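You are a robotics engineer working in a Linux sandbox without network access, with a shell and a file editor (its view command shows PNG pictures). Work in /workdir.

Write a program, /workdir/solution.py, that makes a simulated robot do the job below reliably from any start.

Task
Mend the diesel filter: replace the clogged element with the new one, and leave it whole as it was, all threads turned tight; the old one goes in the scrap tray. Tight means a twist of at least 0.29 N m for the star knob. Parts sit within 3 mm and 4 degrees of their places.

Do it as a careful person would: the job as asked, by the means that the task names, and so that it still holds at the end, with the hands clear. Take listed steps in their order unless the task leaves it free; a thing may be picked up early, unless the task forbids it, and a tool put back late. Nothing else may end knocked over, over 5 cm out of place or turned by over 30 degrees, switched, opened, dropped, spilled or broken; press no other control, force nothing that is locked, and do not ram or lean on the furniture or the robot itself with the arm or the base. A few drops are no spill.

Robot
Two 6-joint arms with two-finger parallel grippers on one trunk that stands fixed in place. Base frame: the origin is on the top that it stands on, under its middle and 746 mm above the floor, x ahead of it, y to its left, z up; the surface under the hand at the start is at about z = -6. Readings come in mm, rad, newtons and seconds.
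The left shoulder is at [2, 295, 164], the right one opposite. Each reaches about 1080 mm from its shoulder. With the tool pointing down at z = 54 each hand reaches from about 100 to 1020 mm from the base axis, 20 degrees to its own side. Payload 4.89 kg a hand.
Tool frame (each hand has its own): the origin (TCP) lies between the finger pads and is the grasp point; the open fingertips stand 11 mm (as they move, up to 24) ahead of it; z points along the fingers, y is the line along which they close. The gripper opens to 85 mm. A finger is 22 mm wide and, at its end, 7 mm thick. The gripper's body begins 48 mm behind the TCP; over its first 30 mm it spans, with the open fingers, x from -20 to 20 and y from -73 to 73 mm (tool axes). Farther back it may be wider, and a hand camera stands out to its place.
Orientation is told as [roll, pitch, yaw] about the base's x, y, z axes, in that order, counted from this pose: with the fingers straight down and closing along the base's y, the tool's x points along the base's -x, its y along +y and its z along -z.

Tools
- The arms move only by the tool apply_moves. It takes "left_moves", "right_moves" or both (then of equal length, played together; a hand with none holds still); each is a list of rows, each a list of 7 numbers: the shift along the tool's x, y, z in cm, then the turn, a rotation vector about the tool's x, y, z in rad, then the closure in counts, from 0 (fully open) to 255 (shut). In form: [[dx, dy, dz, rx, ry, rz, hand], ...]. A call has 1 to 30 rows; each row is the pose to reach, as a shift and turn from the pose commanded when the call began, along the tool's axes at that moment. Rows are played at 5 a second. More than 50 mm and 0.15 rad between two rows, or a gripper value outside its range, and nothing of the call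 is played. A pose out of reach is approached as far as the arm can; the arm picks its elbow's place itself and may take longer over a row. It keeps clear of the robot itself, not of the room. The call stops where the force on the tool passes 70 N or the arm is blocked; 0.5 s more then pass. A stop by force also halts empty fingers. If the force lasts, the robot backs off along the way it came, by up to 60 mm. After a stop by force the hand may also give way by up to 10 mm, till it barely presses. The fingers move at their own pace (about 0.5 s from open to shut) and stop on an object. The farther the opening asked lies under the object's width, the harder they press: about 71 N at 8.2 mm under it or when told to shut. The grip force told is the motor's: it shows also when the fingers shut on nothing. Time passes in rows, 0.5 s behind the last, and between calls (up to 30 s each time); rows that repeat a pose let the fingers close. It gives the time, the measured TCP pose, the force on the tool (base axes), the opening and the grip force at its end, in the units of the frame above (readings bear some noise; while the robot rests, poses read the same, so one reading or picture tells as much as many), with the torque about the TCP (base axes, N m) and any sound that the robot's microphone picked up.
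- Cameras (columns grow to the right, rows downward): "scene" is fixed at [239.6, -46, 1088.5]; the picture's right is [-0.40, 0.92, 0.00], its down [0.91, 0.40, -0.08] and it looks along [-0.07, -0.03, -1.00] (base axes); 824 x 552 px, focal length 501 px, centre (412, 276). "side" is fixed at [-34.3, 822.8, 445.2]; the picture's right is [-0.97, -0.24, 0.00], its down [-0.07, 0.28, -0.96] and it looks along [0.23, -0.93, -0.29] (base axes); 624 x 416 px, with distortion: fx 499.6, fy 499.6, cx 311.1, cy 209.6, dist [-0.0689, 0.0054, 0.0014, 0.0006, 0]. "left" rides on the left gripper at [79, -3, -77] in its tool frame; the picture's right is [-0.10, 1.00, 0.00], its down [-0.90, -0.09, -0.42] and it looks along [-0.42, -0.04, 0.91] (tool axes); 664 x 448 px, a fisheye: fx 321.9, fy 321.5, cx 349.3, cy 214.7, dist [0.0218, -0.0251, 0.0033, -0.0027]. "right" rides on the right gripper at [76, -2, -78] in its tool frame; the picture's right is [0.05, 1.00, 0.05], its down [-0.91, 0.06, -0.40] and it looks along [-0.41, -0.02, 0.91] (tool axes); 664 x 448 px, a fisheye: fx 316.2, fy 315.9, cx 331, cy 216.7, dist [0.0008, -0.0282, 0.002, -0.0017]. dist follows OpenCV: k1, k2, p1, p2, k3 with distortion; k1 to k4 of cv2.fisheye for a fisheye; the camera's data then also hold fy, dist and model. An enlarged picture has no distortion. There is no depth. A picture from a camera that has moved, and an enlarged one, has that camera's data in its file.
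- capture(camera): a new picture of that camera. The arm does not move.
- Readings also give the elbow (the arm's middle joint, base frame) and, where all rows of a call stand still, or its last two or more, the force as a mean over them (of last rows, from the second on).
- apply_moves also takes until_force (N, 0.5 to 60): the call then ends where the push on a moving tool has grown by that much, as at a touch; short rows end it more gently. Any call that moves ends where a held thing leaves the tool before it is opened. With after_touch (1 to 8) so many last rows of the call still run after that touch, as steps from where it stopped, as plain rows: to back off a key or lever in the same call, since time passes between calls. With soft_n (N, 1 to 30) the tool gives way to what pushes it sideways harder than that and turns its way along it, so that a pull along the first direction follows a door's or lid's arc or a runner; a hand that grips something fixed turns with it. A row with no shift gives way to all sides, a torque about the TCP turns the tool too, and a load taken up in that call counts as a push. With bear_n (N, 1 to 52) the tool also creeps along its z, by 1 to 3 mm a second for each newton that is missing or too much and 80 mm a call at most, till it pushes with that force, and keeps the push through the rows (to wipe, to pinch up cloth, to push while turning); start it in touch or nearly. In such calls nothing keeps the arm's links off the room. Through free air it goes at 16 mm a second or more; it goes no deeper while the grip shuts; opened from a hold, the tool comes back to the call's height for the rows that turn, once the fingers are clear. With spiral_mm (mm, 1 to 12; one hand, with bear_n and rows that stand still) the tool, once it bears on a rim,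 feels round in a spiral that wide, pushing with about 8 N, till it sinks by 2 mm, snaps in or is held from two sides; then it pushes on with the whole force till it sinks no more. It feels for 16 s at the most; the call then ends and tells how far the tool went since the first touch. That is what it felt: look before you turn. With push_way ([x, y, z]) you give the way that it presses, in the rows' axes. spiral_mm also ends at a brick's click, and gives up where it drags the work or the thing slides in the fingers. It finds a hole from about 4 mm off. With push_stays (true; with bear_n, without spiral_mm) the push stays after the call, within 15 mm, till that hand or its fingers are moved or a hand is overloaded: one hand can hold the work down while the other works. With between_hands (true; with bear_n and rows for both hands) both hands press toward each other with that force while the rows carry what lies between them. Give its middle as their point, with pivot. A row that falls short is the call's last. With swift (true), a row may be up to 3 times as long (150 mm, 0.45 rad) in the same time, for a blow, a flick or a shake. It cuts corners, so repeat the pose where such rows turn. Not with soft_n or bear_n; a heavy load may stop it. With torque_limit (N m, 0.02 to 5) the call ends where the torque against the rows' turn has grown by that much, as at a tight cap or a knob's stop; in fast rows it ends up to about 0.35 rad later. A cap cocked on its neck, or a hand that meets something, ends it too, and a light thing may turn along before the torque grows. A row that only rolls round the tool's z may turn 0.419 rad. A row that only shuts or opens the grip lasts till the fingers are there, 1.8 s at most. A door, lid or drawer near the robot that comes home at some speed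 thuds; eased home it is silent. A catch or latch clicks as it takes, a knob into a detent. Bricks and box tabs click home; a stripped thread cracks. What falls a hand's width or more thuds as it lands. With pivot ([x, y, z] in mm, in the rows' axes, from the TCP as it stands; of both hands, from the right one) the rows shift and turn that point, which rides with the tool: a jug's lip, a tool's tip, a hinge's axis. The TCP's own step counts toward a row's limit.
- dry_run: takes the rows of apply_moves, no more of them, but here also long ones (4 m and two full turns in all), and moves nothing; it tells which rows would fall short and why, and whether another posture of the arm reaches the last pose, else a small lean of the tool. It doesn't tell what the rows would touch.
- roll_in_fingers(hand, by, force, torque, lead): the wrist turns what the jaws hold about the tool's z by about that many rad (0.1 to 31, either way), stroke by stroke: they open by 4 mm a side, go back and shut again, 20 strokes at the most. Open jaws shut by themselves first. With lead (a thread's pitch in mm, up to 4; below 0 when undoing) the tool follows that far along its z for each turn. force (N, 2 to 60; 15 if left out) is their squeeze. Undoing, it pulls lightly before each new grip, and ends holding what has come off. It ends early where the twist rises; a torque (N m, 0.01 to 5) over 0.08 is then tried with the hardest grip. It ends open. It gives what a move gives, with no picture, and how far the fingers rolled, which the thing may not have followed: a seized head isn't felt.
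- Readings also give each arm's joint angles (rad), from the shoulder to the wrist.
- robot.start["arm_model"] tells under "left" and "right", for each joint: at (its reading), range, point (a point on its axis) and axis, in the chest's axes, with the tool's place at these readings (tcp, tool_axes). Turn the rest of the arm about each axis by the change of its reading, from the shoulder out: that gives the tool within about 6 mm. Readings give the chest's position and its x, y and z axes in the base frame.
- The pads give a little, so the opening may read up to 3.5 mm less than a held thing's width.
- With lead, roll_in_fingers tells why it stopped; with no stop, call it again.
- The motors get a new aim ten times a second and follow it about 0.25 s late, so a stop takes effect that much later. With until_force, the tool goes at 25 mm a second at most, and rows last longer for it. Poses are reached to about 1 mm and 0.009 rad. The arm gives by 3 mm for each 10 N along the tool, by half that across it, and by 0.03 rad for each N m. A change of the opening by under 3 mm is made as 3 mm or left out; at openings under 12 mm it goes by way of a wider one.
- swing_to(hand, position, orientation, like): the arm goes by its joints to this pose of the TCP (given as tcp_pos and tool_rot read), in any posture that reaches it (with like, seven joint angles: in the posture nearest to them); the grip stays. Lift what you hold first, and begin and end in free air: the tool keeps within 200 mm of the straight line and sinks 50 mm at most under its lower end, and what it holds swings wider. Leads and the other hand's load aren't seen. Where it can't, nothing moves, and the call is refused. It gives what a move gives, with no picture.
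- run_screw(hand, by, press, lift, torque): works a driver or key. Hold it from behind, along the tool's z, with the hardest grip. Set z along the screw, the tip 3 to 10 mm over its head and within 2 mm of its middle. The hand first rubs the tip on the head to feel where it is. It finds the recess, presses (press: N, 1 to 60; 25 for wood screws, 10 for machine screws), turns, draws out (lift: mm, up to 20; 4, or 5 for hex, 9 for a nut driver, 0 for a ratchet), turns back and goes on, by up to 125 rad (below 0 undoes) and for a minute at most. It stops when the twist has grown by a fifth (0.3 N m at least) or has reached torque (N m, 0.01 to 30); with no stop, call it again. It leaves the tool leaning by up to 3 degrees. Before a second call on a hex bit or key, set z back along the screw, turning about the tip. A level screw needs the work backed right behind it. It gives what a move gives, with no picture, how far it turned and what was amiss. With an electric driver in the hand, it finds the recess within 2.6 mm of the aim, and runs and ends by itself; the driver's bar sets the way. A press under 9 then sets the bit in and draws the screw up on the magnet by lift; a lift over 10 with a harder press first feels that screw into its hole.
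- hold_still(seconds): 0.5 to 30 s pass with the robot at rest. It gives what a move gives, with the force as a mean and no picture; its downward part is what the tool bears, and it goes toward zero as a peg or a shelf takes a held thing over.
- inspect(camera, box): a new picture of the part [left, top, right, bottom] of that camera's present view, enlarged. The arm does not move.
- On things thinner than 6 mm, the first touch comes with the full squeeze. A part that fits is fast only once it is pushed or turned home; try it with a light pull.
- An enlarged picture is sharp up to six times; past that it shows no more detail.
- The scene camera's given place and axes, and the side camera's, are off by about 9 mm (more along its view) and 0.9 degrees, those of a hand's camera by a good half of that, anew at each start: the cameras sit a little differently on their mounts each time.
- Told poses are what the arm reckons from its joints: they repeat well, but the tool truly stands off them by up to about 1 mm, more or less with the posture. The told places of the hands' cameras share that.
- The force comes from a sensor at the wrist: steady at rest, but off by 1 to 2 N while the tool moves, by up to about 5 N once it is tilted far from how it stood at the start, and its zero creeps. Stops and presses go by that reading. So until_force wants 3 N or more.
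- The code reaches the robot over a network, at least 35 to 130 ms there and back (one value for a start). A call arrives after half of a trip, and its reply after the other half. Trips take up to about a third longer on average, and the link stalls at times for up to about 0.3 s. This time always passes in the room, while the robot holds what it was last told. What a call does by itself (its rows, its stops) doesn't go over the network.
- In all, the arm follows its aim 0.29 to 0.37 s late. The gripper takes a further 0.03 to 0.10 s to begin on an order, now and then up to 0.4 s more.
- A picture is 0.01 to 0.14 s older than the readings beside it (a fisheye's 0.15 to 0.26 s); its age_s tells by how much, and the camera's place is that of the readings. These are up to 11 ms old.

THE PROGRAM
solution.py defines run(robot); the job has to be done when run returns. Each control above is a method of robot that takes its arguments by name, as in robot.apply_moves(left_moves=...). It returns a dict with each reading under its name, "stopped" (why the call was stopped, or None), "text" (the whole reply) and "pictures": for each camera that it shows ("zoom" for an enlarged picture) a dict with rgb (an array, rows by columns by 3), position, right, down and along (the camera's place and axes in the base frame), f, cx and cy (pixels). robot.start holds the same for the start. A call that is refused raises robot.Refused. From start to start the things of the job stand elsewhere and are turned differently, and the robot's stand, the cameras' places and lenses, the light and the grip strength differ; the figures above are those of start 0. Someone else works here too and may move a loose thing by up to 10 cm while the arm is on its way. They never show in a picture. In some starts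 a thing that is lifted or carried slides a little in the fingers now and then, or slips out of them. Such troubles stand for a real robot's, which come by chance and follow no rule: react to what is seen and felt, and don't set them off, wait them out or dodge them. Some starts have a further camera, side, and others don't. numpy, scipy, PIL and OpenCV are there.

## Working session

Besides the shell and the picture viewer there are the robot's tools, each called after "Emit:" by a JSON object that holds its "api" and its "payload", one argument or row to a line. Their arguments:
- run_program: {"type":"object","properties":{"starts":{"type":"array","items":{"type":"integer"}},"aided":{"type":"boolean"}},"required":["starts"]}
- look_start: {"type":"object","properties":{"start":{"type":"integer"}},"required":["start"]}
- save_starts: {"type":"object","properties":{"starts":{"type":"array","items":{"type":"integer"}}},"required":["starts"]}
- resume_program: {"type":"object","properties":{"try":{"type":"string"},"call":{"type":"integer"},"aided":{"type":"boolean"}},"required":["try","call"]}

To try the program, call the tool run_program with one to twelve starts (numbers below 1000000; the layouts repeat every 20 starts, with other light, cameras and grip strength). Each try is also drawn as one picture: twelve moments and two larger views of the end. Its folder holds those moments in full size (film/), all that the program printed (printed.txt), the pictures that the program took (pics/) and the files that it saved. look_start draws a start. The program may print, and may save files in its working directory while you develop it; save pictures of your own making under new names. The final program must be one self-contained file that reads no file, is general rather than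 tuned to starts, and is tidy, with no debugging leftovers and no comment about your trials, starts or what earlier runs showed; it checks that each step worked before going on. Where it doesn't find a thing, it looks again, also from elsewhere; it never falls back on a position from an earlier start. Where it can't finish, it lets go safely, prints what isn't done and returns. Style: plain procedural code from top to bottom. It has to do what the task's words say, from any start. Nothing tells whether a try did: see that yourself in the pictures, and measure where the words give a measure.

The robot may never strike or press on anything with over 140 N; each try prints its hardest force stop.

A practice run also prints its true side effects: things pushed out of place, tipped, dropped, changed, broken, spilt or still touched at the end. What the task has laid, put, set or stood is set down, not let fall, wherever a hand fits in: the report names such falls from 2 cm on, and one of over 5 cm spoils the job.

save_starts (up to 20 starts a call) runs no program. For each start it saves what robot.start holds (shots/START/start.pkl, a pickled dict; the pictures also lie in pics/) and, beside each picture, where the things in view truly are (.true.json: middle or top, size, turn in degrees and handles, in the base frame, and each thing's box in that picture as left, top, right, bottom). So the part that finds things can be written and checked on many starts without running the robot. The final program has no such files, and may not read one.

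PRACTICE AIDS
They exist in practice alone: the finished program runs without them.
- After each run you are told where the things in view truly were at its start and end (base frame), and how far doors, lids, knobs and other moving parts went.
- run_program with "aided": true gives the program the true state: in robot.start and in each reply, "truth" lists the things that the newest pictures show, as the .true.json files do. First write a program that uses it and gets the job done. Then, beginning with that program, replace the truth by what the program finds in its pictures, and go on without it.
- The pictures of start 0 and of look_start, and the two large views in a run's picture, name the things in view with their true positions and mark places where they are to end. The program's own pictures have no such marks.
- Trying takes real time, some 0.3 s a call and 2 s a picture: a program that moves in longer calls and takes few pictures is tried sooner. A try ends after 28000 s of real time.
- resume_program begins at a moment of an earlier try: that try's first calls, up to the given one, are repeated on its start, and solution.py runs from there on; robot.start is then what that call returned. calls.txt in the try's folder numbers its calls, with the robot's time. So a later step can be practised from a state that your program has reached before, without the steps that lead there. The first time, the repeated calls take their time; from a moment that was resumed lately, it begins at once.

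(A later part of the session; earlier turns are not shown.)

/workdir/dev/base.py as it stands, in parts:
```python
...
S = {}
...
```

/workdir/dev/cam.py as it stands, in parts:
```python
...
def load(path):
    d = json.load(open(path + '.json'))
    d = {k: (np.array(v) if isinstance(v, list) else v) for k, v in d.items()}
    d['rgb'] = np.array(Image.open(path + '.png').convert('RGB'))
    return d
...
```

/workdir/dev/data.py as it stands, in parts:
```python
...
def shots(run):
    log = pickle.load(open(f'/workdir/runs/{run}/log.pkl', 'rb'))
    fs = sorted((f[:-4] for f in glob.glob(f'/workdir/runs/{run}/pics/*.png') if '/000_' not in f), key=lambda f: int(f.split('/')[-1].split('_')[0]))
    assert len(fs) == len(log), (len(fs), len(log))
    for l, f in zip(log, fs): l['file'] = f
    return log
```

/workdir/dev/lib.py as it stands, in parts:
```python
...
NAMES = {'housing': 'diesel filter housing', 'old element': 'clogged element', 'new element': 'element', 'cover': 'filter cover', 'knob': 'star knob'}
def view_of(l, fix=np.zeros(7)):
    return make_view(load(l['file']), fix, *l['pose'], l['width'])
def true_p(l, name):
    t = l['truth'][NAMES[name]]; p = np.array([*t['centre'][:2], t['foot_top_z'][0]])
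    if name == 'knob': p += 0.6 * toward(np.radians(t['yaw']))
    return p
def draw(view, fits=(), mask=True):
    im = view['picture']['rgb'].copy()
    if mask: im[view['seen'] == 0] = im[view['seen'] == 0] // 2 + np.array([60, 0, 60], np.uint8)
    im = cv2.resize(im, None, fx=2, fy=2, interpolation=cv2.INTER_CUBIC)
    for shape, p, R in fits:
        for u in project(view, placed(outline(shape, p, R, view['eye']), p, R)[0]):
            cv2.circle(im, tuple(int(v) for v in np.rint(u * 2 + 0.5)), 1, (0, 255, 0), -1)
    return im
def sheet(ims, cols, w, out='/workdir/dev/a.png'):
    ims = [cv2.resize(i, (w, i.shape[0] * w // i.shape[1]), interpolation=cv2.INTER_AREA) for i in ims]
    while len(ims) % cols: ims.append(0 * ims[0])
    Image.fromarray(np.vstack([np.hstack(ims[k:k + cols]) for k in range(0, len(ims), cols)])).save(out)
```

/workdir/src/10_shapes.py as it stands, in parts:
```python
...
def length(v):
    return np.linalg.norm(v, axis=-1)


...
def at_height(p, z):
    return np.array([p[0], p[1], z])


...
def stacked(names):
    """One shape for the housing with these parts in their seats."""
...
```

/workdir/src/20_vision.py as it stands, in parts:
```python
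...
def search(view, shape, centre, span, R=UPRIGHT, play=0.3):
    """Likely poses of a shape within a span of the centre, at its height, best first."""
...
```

View /workdir/start0/pics/000_scene.png

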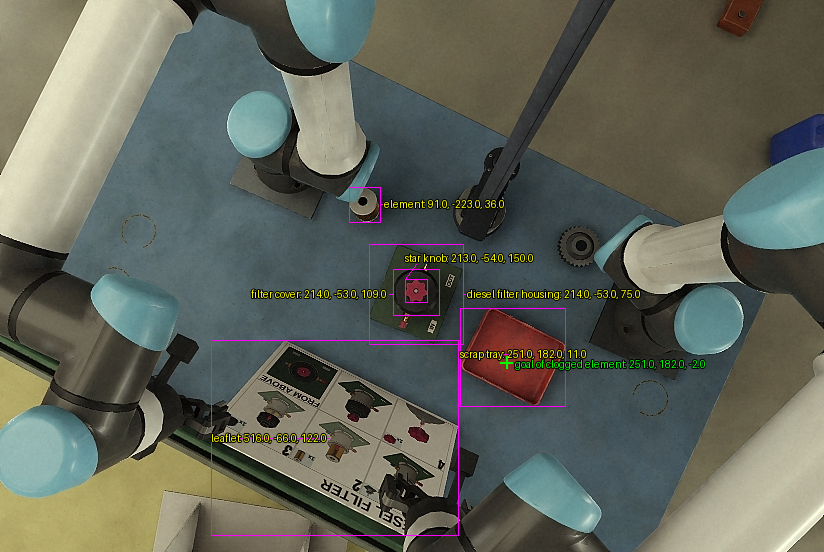

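View /workdir/dev/a.png

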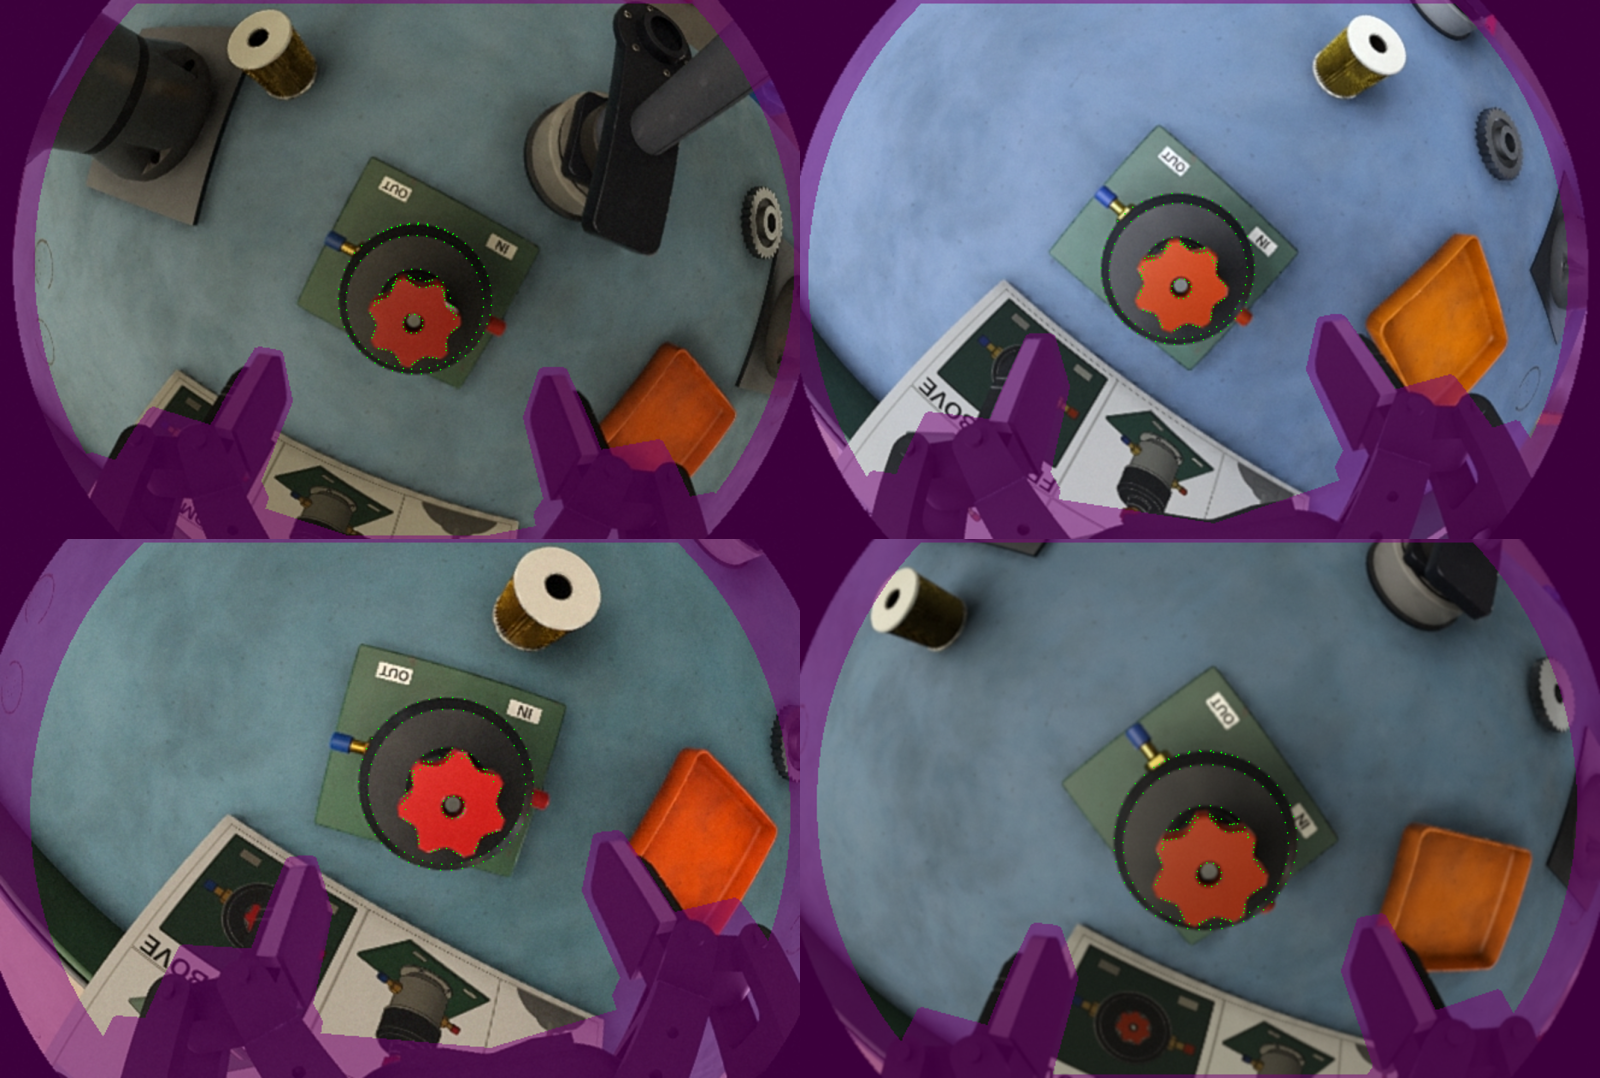

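```bash
cd /workdir; cat dev/data.py dev/cam.py dev/mont.py; ls runs/006_start1; ls runs/006_start1/pics | wc -l; python3 - <<'EOF'
exec(open('/workdir/dev/lib.py').read())
L=shots('006_start2')
for i,l in enumerate(L): print(i,l['label'],l['file'].split('/')[-1],np.round(l['pose'][0]),l['width'])
print(L[0]['truth'])
s=pickle.load(open('shots/0/start.pkl','rb'))
print(s.keys()); print({k:(v.keys()) for k,v in s['pictures'].items()}); print(s['arm_model'])
EOF
```

```text
import glob, pickle, sys
sys.path.insert(0, '/workdir/dev')
from cam import load
def shots(run):
    log = pickle.load(open(f'/workdir/runs/{run}/log.pkl', 'rb'))
    fs = sorted((f[:-4] for f in glob.glob(f'/workdir/runs/{run}/pics/*.png') if '/000_' not in f), key=lambda f: int(f.split('/')[-1].split('_')[0]))
    assert len(fs) == len(log), (len(fs), len(log))
    for l, f in zip(log, fs): l['file'] = f
    return log
import json, numpy as np, cv2
from PIL import Image
def load(path):
    d = json.load(open(path + '.json'))
    d = {k: (np.array(v) if isinstance(v, list) else v) for k, v in d.items()}
    d['rgb'] = np.array(Image.open(path + '.png').convert('RGB'))
    return d
def project(pic, P):
    A = np.array([pic['right'], pic['down'], pic['along']])
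    q = (P - pic['position']) @ A.T
    x, y, z = q[..., 0], q[..., 1], q[..., 2]
    if pic.get('model') == 'fisheye':
        r = np.hypot(x, y) + 1e-9
        t = np.arctan2(r, z); k = pic['dist']
        g = t * (1 + k[0]*t**2 + k[1]*t**4 + k[2]*t**6 + k[3]*t**8) / r
    else:
        g = 1 / z
    return np.stack([pic['cx'] + pic['f'] * g * x, pic['cy'] + pic.get('fy', pic['f']) * g * y], -1)
def ortho(pic, c, half, res):
    u = np.arange(-half, half, res)
    X, Y = np.meshgrid(c[0] + u, c[1] - u)
    uv = project(pic, np.stack([X, Y, np.full_like(X, c[2])], -1)).astype(np.float32)
    return cv2.remap(pic['rgb'], uv[..., 0], uv[..., 1], cv2.INTER_LINEAR)
import sys
from PIL import Image, ImageDraw
out=sys.argv[1]; cols=int(sys.argv[2]); w=int(sys.argv[3]); fs=sys.argv[4:]
ims=[Image.open(f).convert('RGB') for f in fs]
ims=[i.resize((w,int(i.height*w/i.width)),Image.LANCZOS) for i in ims]
H=max(i.height for i in ims); rows=(len(ims)+cols-1)//cols
o=Image.new('RGB',(cols*w,rows*H))
for k,i in enumerate(ims):
    ImageDraw.Draw(i).text((2,2),'/'.join(fs[k].split('/')[-3:]).replace('pics/',''),fill=(255,255,0))
    o.paste(i,(k%cols*w,k//cols*H))
o.save(out)
calls.txt
film
film.png
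log.pkl
pics
printed.txt
solution.py
168
0 survey 010_left [259.  41. 401.] 85.3
1 survey 013_left [ 280. -100.  399.] 85.3
2 calib 016_left [441. -44. 208.] 85.3
3 calib 020_left [453. -32. 206.] 85.3
4 calib 024_left [449. -29. 206.] 85.3
5 calib 027_left [457. -51. 205.] 85.3
6 calib 031_left [429. -58. 205.] 85.3
7 calib 034_left [442. -43. 273.] 85.3
8 calib 038_left [441. -43. 198.] 85.3
9 stroke 055_left [441. -44. 160.] 57.1
10 stroke 065_left [441. -44. 161.] 56.3
11 stroke 075_left [440. -45. 163.] 56.3
12 stroke 085_left [439. -45. 164.] 56.3
13 stroke 095_left [440. -46. 164.] 56.3
14 stroke 105_left [439. -46. 166.] 56.3
15 free 114_left [437. -46. 169.] 36.8
16 held knob 116_left [437. -46. 209.] 36.8
17 held star knob 121_left [ 320. -210.   56.] 36.8
18 parked star knob 125_left [ 320. -210.   96.] 65.2
19 views star knob 128_left [ 320. -210.   74.] 65.2
20 views star knob 132_left [ 335. -203.   71.] 65.2
21 views star knob 135_left [ 332. -199.   71.] 65.2
22 cover on 142_left [435. -48. 202.] 65.2
23 cover on 146_left [448. -35. 200.] 65.2
24 cover on 149_left [444. -33. 200.] 65.2
25 at cover 154_left [436. -47. 140.] 65.2
26 held filter cover 157_left [436. -47. 241.] 33.1
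27 held filter cover 162_left [ 440. -250.   88.] 33.1
28 parked filter cover 166_left [ 440. -249.  128.] 65.2
29 views filter cover 169_left [ 441. -252.  104.] 65.2
30 views filter cover 173_left [ 454. -243.  100.] 65.2
31 views filter cover 176_left [ 450. -239.  100.] 65.2
32 old in 183_left [436. -47. 202.] 85.3
33 old in 186_left [448. -36. 200.] 85.3
34 old in 190_left [444. -32. 199.] 85.3
35 at old 194_left [436. -48. 108.] 85.3
36 held clogged element 198_left [436. -47. 262.] 51.6
37 held clogged element 202_left [325. 227. 112.] 51.6
38 parked clogged element 206_left [325. 226. 151.] 85.3
39 views clogged element 209_left [326. 226. 134.] 85.3
40 views clogged element 213_left [332. 241. 132.] 85.3
41 views clogged element 216_left [327. 241. 131.] 85.3
42 empty 223_left [436. -46. 202.] 85.3
43 empty 226_left [448. -36. 200.] 85.3
44 empty 229_left [443. -33. 200.] 85.3
45 empty 232_left [452. -56. 199.] 85.3
46 empty 236_left [425. -62. 198.] 85.3
47 over element 239_left [217. -34. 207.] 85.3
48 near element 241_left [217. -34. 135.] 85.3
49 views element 244_left [217. -36. 130.] 85.3
50 views element 247_left [232. -28. 127.] 85.3
51 views element 251_left [229. -23. 128.] 85.3
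52 at element 255_left [217. -35.  77.] 85.3
53 held element 259_left [261. -38. 262.] 51.9
54 beside element 261_left [462. -79. 263.] 51.9
55 above element 263_left [436. -46. 262.] 51.9
56 seated element 267_left [437. -48. 109.] 51.9
57 done element 270_left [436. -48. 207.] 85.3
58 over filter cover 272_left [ 440. -250.  206.] 65.2
59 near filter cover 274_left [ 441. -251.  109.] 65.2
60 at filter cover 277_left [ 394. -301.   66.] 65.2
61 held filter cover 281_left [ 385. -268.  242.] 0.0
62 beside filter cover 283_left [460. -79. 243.] 0.0
63 above filter cover 285_left [435. -48. 242.] 0.0
64 seated filter cover 289_left [490. 226. 133.] 0.0
65 done filter cover 292_left [436. -47. 207.] 65.2
66 over star knob 294_left [ 320. -210.  208.] 65.2
67 near star knob 296_left [ 320. -210.   78.] 65.2
68 at star knob 299_left [ 320. -210.   25.] 65.2
69 held star knob 304_left [ 344. -178.  206.] 36.8
70 beside star knob 306_left [459. -80. 207.] 36.8
71 above star knob 308_left [436. -48. 206.] 36.8
72 seated star knob 311_left [436. -47. 174.] 36.8
73 stroke 314_left [436. -47. 168.] 56.3
74 stroke 321_left [434. -46. 165.] 56.3
75 stroke 327_left [435. -48. 164.] 56.3
76 stroke 334_left [433. -48. 162.] 56.3
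77 stroke 340_left [432. -47. 163.] 56.3
78 stroke 347_left [431. -48. 161.] 56.3
{'diesel filter housing': {'name': 'diesel filter housing', 'centre': [440.0, -43.0, 72.0], 'size': [158.0, 140.0, 151.0], 'yaw': -92.0, 'tilt': 0, 'foot_top_z': [-4.0, 147.0]}, 'element': {'name': 'element', 'centre': [217.0, -35.0, 36.0], 'size': [52.0, 52.0, 79.0], 'yaw': 64.0, 'tilt': 0, 'foot_top_z': [-4.0, 75.0]}, 'filter cover': {'name': 'filter cover', 'centre': [440.0, -43.0, 103.0], 'size': [83.0, 83.0, 52.0], 'yaw': -92.0, 'tilt': 0, 'foot_top_z': [77.0, 129.0]}, 'star knob': {'name': 'star knob', 'centre': [441.0, -43.0, 142.0], 'size': [36.0, 37.0, 22.0], 'yaw': 52.0, 'tilt': 0, 'foot_top_z': [131.0, 153.0]}, 'scrap': {'name': 'scrap', 'top': [325.0, 226.0, 0.0], 'size': [155.0, 144.0], 'yaw': -103.0}, 'leaflet': {'name': 'leaflet', 'centre': [644.0, 50.0, 120.0], 'size': [391.0, 179.0, 247.0], 'yaw': -91.0, 'tilt': 0, 'foot_top_z': [-4.0, 243.0]}, 'scrap tray': {'name': 'scrap tray', 'centre': [325.0, 226.0, 13.0], 'size': [161.0, 150.0, 33.0], 'yaw': -103.0, 'tilt': 0, 'foot_top_z': [-4.0, 29.0]}, 'diesel element carton': {'name': 'diesel element carton', 'centre': [515.0, 458.0, 46.0], 'size': [72.0, 72.0, 100.0], 'yaw': -119.0, 'tilt': 0, 'foot_top_z': [-4.0, 96.0]}, 'timing gear': {'name': 'timing gear', 'centre': [98.0, 161.0, 9.0], 'size': [88.0, 88.0, 26.0], 'yaw': -44.0, 'tilt': 0, 'foot_top_z': [-4.0, 22.0]}}
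dict_keys(['stopped', 'text', 'time_s', 'left_tcp_pos', 'left_tool_rot', 'left_force', 'left_wrist_torque', 'left_width', 'left_grip_force', 'left_joint angles', 'left_elbow', 'right_tcp_pos', 'right_tool_rot', 'right_force', 'right_wrist_torque', 'right_width', 'right_grip_force', 'right_joint angles', 'right_elbow', 'chest position', 'chest axes', 'pictures', 'arm_model'])
{'scene': dict_keys(['position', 'right', 'down', 'along', 'f', 'cx', 'cy', 'age_s', 'rgb']), 'right': dict_keys(['position', 'right', 'down', 'along', 'f', 'cx', 'cy', 'fy', 'dist', 'model', 'age_s', 'rgb']), 'left': dict_keys(['position', 'right', 'down', 'along', 'f', 'cx', 'cy', 'fy', 'dist', 'model', 'age_s', 'rgb']), 'side': dict_keys(['position', 'right', 'down', 'along', 'f', 'cx', 'cy', 'fy', 'dist', 'model', 'age_s', 'rgb'])}
{'left': {'at': [0.43179, 0.04189, 0.00017, 1.50273, 1.54444, 1.56957, 0.4297], 'range': [[-2.96706, 2.96706], [-1.65806, 1.95477], [0.0, 0.0], [0.03491, 2.86234], [-1.15192, 4.76475], [-2.96706, 2.96706], [-3.05433, 3.05433]], 'point': [[60.0, 420.0, 0.0], [2.2, 294.7, 0.0], [2.2, 294.7, 0.0], [73.2, 406.2, 424.7], [429.1, 242.2, 434.9], [376.0, 126.8, 434.9], [466.7, 84.9, 334.9]], 'axis': [[0.0, 0.0, -1.0], [0.4186, 0.9082, 0.0], [0.0, 0.0, 0.0], [0.4186, 0.9082, 0.0], [-0.4186, -0.9082, 0.0], [0.9082, -0.4186, -0.0001], [0.0007, 0.0011, 1.0]], 'slides': [False, False, False, False, False, False, False], 'tcp': [466.6, 84.7, 192.9], 'tool_axes': [[-1.0, 0.0021, 0.0006], [0.0021, 1.0, -0.0011], [-0.0007, -0.0011, -1.0]]}, 'right': {'at': [0.0103, -0.15411, 0.0, 1.71496, 1.56102, 1.57062, 0.0103], 'range': [[-2.96706, 2.96706], [-1.65806, 1.95477], [0.0, 0.0], [0.03491, 2.86234], [-1.15192, 4.76475], [-2.96706, 2.96706], [-3.05433, 3.05433]], 'point': [[60.0, -420.0,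 0.0], [58.6, -282.0, 0.0], [58.6, -282.0, 0.0], [-5.3, -413.7, 420.0], [386.6, -409.6, 423.9], [385.3, -282.7, 423.9], [485.3, -281.6, 323.9]], 'axis': [[0.0, 0.0, 1.0], [-0.0103, 0.9999, 0.0], [0.0, 0.0, 0.0], [-0.0103, 0.9999, 0.0], [0.0103, -0.9999, 0.0], [-0.9999, -0.0103, -0.0001], [0.0001, 0.0002, -1.0]], 'slides': [False, False, False, False, False, False, False], 'tcp': [485.4, -281.6, 181.9], 'tool_axes': [[-1.0, 0.0, -0.0001], [0.0, 1.0, 0.0002], [0.0001, 0.0002, -1.0]]}}
```

```bash
cd /workdir; cat > dev/t5.py <<'EOF'
exec(open('/workdir/dev/lib.py').read())
CAL=pickle.load(open('dev/cal.pkl','rb'))
INV={v:k for k,v in NAMES.items()}
ims=[]
for st in [int(a) for a in sys.argv[1:]]:
    L=shots(f'006_start{st}'); fix,S['scale'],tz=CAL[st]
    print('== start',st)
    for i,l in enumerate(L):
        w=l['label'].split(' ',1)
        if w[0] in('parked','views','over','near','at') and w[1] in INV:
            name=INV[w[1]]; shape=SHAPES[name]; span=130
            if NAMES[name] not in l['truth']: continue
            tp=true_p(l,name); z=tz+(4 if name=='old element' else 0)
        elif l['label'] in ('cover on','old in','empty','done element','done filter cover'):
            name='housing'; shape=stacked({'cover on':['old element','cover'],'old in':['old element'],'empty':[],'done element':['new element'],'done filter cover':['new element','cover']}[l['label']]); tp=true_p(l,name); z=tz; span=30
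        else: continue
        v=view_of(l,fix); t=time.time()
        f=search(v,shape,at_height(l['pose'][0],z),span)
        print(i,l['label'],[round(float(x[0]),2) for x in f],f and f[0][1]-tp,round(time.time()-t,1))
        if f and (f[0][0]<0.6 or length(f[0][1]-tp)>3): ims.append(draw(v,[(shape,*f[0][1:])]))
if ims: sheet(ims[:12],3,660)
EOF
timeout 500 python3 dev/t5.py 1 2 7 8
```

```text
== start 1
19 parked star knob [0.9] [-0.46  0.92  0.7 ] 0.0
20 views star knob [0.91] [-1.26  0.38  0.43] 0.0
21 views star knob [0.89] [-1.39  0.13  0.49] 0.0
22 views star knob [0.86] [-1.03  0.1   0.11] 0.0
23 cover on [0.89] [-0.39 -0.51  0.72] 0.0
24 cover on [0.86] [-0.18 -0.67  0.94] 0.0
25 cover on [0.75, 0.75, 0.75, 0.24, 0.24, 0.23, 0.22, 0.22] [-0.34 -0.72  0.54] 0.2
29 parked filter cover [0.88] [ 0.6  -0.31  0.01] 0.0
30 views filter cover [0.84] [ 0.64 -0.54  0.21] 0.0
31 views filter cover [0.86] [ 0.66 -0.29  0.41] 0.0
32 views filter cover [0.88] [ 0.85 -0.15  0.48] 0.0
33 old in [0.77] [-0.2  -0.81  0.49] 0.0
34 old in [0.93] [ 0.03 -0.45  0.98] 0.0
35 old in [0.75, 0.75, 0.42, 0.41, 0.41] [-0.13 -0.56 -0.06] 0.1
39 parked clogged element [0.45, 0.23, 0.21, 0.21, 0.19, 0.19, 0.18, 0.17] [  20.14 -138.74    1.  ] 0.1
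40 views clogged element [0.39, 0.25, 0.24, 0.23, 0.22, 0.22, 0.2, 0.2] [  17.17 -130.98    1.05] 0.1
41 views clogged element [0.28, 0.24, 0.17, 0.16, 0.16, 0.15, 0.14, 0.1] [-86.85 138.85   0.98] 0.1
42 views clogged element [0.33, 0.32, 0.32, 0.3, 0.3, 0.3, 0.29, 0.27] [-90.86 141.82   0.99] 0.1
43 empty [0.95] [-0.36 -0.29  1.05] 0.0
44 empty [0.97] [-0.16 -0.42  1.15] 0.0
45 empty [0.93] [ 0.17 -0.44  0.82] 0.0
46 empty [0.89] [-0.24 -0.71  1.03] 0.0
47 empty [0.95] [-0.79 -0.33  0.91] 0.0
48 over element [0.88] [-0.87 -0.59  0.37] 0.0
49 near element [0.89] [-0.04 -1.49 -2.02] 0.0
50 views element [0.88] [-0.17 -0.89 -1.12] 0.0
51 views element [0.92] [-0.57 -0.19 -0.08] 0.0
52 views element [0.86] [-2.16 -0.86 -1.16] 0.0
53 at element [0.84] [-0.   -2.17 -1.66] 0.0
58 done element [0.83] [ 0.55 -0.58  0.81] 0.0
59 over filter cover [0.89] [1.3  0.18 0.9 ] 0.0
60 near filter cover [0.85] [ 0.49 -0.56  0.28] 0.0
61 at filter cover [0.81] [ 0.27 -0.43  0.11] 0.0
66 done filter cover [0.87] [-0.   -0.98  0.24] 0.0
67 over star knob [0.83] [-0.91 -0.5   0.98] 0.0
68 near star knob [0.9] [-1.26  0.42  0.66] 0.0
69 at star knob [0.91] [-1.28  0.43 -0.98] 0.0
== start 2
18 parked star knob [0.89] [ 0.96  0.42 -1.27] 0.0
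19 views star knob [0.85] [ 0.87  0.66 -1.39] 0.0
20 views star knob [0.89] [ 0.18  1.17 -1.47] 0.0
21 views star knob [0.88] [-0.11  0.43 -1.5 ] 0.0
22 cover on [0.9] [ 0.44  0.   -1.86] 0.0
23 cover on [0.89] [ 0.48  0.12 -1.77] 0.0
24 cover on [0.87] [ 0.41 -0.37 -2.09] 0.0
28 parked filter cover [0.96] [ 0.16  0.45 -0.14] 0.0
29 views filter cover [0.96] [ 0.19  0.49 -0.78] 0.0
30 views filter cover [0.96] [ 0.16  0.44 -0.8 ] 0.0
31 views filter cover [0.89] [ 0.08  0.54 -0.96] 0.0
32 old in [0.85] [ 0.4   0.21 -1.77] 0.0
33 old in [0.87] [ 0.55  0.67 -1.17] 0.0
34 old in [0.83] [ 0.24  0.   -2.84] 0.0
38 parked clogged element [0.92, 0.29, 0.25, 0.22, 0.15] [ 0.74  0.02 -3.06] 0.1
39 views clogged element [0.91, 0.22, 0.21, 0.19] [ 0.86 -0.2  -3.9 ] 0.1
40 views clogged element [0.21, 0.18, 0.17, 0.17, 0.14, 0.13, 0.12, 0.09] [-41.93 -44.29  -1.54] 0.1
41 views clogged element [0.88, 0.26] [-0.44 -2.52 -3.5 ] 0.0
42 empty [0.95] [ 0.07 -0.27 -1.35] 0.0
43 empty [0.92] [ 0.31  0.18 -0.97] 0.0
44 empty [0.98] [ 0.27  0.22 -1.92] 0.0
45 empty [0.93] [ 0.54 -0.41 -1.42] 0.0
46 empty [0.96] [-0.23 -0.46 -1.55] 0.0
47 over element [0.91] [-0.36 -0.06 -3.95] 0.0
48 near element [0.92] [ 1.79 -0.78 -5.53] 0.0
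49 views element [0.92] [ 1.8  -0.63 -3.92] 0.0
50 views element [0.96] [ 0.42  0.32 -2.59] 0.0
51 views element [0.87] [-0.27 -0.41 -2.87] 0.0
52 at element [0.89] [ 1.81 -0.79 -3.03] 0.0
57 done element [0.87] [-0.05 -0.   -1.42] 0.0
58 over filter cover [0.94] [-0.36 -0.61 -1.54] 0.0
59 near filter cover [0.96] [42.25 46.03 -1.38] 0.0
60 at filter cover [0.9] [-0.73 -0.62 -0.38] 0.0
65 done filter cover [0.5, 0.5, 0.43, 0.42, 0.41, 0.41, 0.39, 0.24] [ 0.12 -0.16 -1.65] 0.2
66 over star knob [0.83] [-0.38 -0.18 -1.55] 0.0
67 near star knob [0.91] [ 0.53  1.24 -1.62] 0.0
68 at star knob [0.68, 0.68, 0.68, 0.68, 0.32, 0.21, 0.12] [ 0.41  1.2  -0.71] 0.3
== start 7
20 parked star knob [0.91] [0.4  2.31 0.25] 0.0
21 views star knob [0.91] [0.39 2.07 0.23] 0.0
22 views star knob [0.88] [0.32 1.95 0.4 ] 0.0
23 views star knob [0.89] [ 0.46  1.91 -0.41] 0.0
24 cover on [0.87] [-0.5   0.92  0.36] 0.0
25 cover on [0.86] [-0.3   0.55  0.43] 0.0
26 cover on [0.81, 0.26] [-0.48  0.81  0.38] 0.1
30 parked filter cover [0.89] [0.54 0.42 0.41] 0.0
31 views filter cover [0.87] [ 0.4   0.14 -0.01] 0.0
32 views filter cover [0.87] [ 0.31 -0.06  0.15] 0.0
33 views filter cover [0.79] [0.68 0.27 0.18] 0.0
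34 old in [0.84] [-0.48  0.47  0.38] 0.0
35 old in [0.92] [-0.31  0.56  0.35] 0.0
36 old in [0.78] [-0.44  0.6  -0.37] 0.0
40 parked clogged element [0.91, 0.45, 0.34, 0.3, 0.28, 0.27, 0.2] [-0.1   0.81 -1.55] 0.1
41 views clogged element [0.91, 0.44, 0.32, 0.27] [ 0.48  0.8  -1.64] 0.1
42 views clogged element [0.91] [-0.17  0.49 -1.06] 0.0
43 views clogged element [0.87] [-0.5  -0.23 -1.95] 0.0
44 empty [0.98] [-0.59  0.49  0.53] 0.0
45 empty [0.98, 0.49] [-0.45  0.49  0.59] 0.0
46 empty [0.95] [-0.22  0.73  0.24] 0.0
47 empty [0.92] [-0.3   0.62  0.58] 0.0
48 empty [0.96] [-0.68  0.38  0.46] 0.0
49 over element [0.91] [-0.14  0.39 -1.01] 0.0
50 near element [0.85] [ 0.5  -0.15 -1.46] 0.0
51 views element [0.86] [ 1.   -0.56 -1.91] 0.0
52 views element [0.97] [ 0.16  0.19 -0.03] 0.0
53 views element [0.88] [-0.48 -0.27 -1.27] 0.0
54 at element [0.81] [ 0.61 -0.34 -0.69] 0.0
59 done element [0.87] [-0.67  0.49  0.3 ] 0.0
60 over filter cover [0.89] [-0.09  0.42 -0.01] 0.0
61 near filter cover [0.86] [ 0.3   0.   -0.22] 0.0
62 at filter cover [0.85] [0.27 0.12 0.58] 0.0
67 done filter cover [0.87] [ 0.21  0.62 -0.05] 0.0
68 over star knob [0.85] [-0.06  1.56  0.39] 0.0
69 near star knob [0.91] [ 0.36  2.15 -0.1 ] 0.0
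70 at star knob [0.22, 0.19, 0.19, 0.12, 0.09] [3.67 4.38 0.4 ] 0.2
== start 8
19 parked star knob [0.91] [-1.72  0.31 -0.49] 0.0
20 views star knob [0.91] [-1.5   0.38 -0.51] 0.0
21 views star knob [0.9] [-1.94  0.12 -0.62] 0.0
22 views star knob [0.85] [-1.86  0.34 -0.87] 0.0
23 cover on [0.85] [-0.1   0.33 -0.6 ] 0.0
24 cover on [0.85] [ 0.13  0.52 -0.67] 0.0
25 cover on [0.78] [ 0.04  0.44 -0.56] 0.0
29 parked filter cover [0.92] [-0.45  0.3  -0.95] 0.0
30 views filter cover [0.9] [-0.42  0.16 -0.39] 0.0
31 views filter cover [0.93] [-0.7  -0.07 -0.65] 0.0
32 views filter cover [0.84] [-0.27  0.18 -0.41] 0.0
33 old in [0.82] [-0.1  -0.02 -0.69] 0.0
34 old in [0.91] [-0.04  0.14 -0.62] 0.0
35 old in [0.75] [ 0.07  0.11 -1.23] 0.0
39 parked clogged element [0.88, 0.36, 0.32, 0.32, 0.23] [ 1.74 -0.59 -2.48] 0.1
40 views clogged element [0.88, 0.39, 0.31] [ 1.47 -1.05 -2.4 ] 0.1
41 views clogged element [0.94, 0.19, 0.17, 0.16, 0.15] [-0.06 -0.76 -1.2 ] 0.1
42 views clogged element [0.84, 0.32, 0.28, 0.23] [-0.64 -3.44 -2.42] 0.1
43 empty [0.97] [-0.54  0.29 -0.43] 0.0
44 empty [0.98] [-0.12 -0.02 -0.22] 0.0
45 empty [0.94] [ 0.21  0.44 -0.51] 0.0
46 empty [0.94] [ 0.18  0.11 -0.44] 0.0
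47 empty [0.95] [-0.39 -0.01 -0.55] 0.0
48 over element [0.84] [ 0.78 -0.45 -2.45] 0.0
49 near element [0.88] [ 1.21 -1.99 -2.91] 0.0
50 views element [0.89] [ 1.32 -2.37 -3.3 ] 0.0
51 views element [0.92] [-0.08  0.07 -0.73] 0.0
52 views element [0.84] [-0.51 -0.48 -1.5 ] 0.0
53 at element [0.85] [ 1.43 -2.16 -1.03] 0.0
58 done element [0.86] [-0.34  0.4  -0.83] 0.0
59 over filter cover [0.93] [-0.24 -0.19 -1.6 ] 0.0
60 near filter cover [0.9] [-0.05  0.37 -0.47] 0.0
61 at filter cover [0.88] [-0.68  0.38  0.44] 0.0
66 done filter cover [0.88] [-0.15  0.44 -0.79] 0.0
67 over star knob [0.83] [-2.6   1.17 -0.62] 0.0
68 near star knob [0.9] [-1.75  0.61 -0.7 ] 0.0
69 at star knob [0.9] [-1.9   0.45 -0.17] 0.0
```

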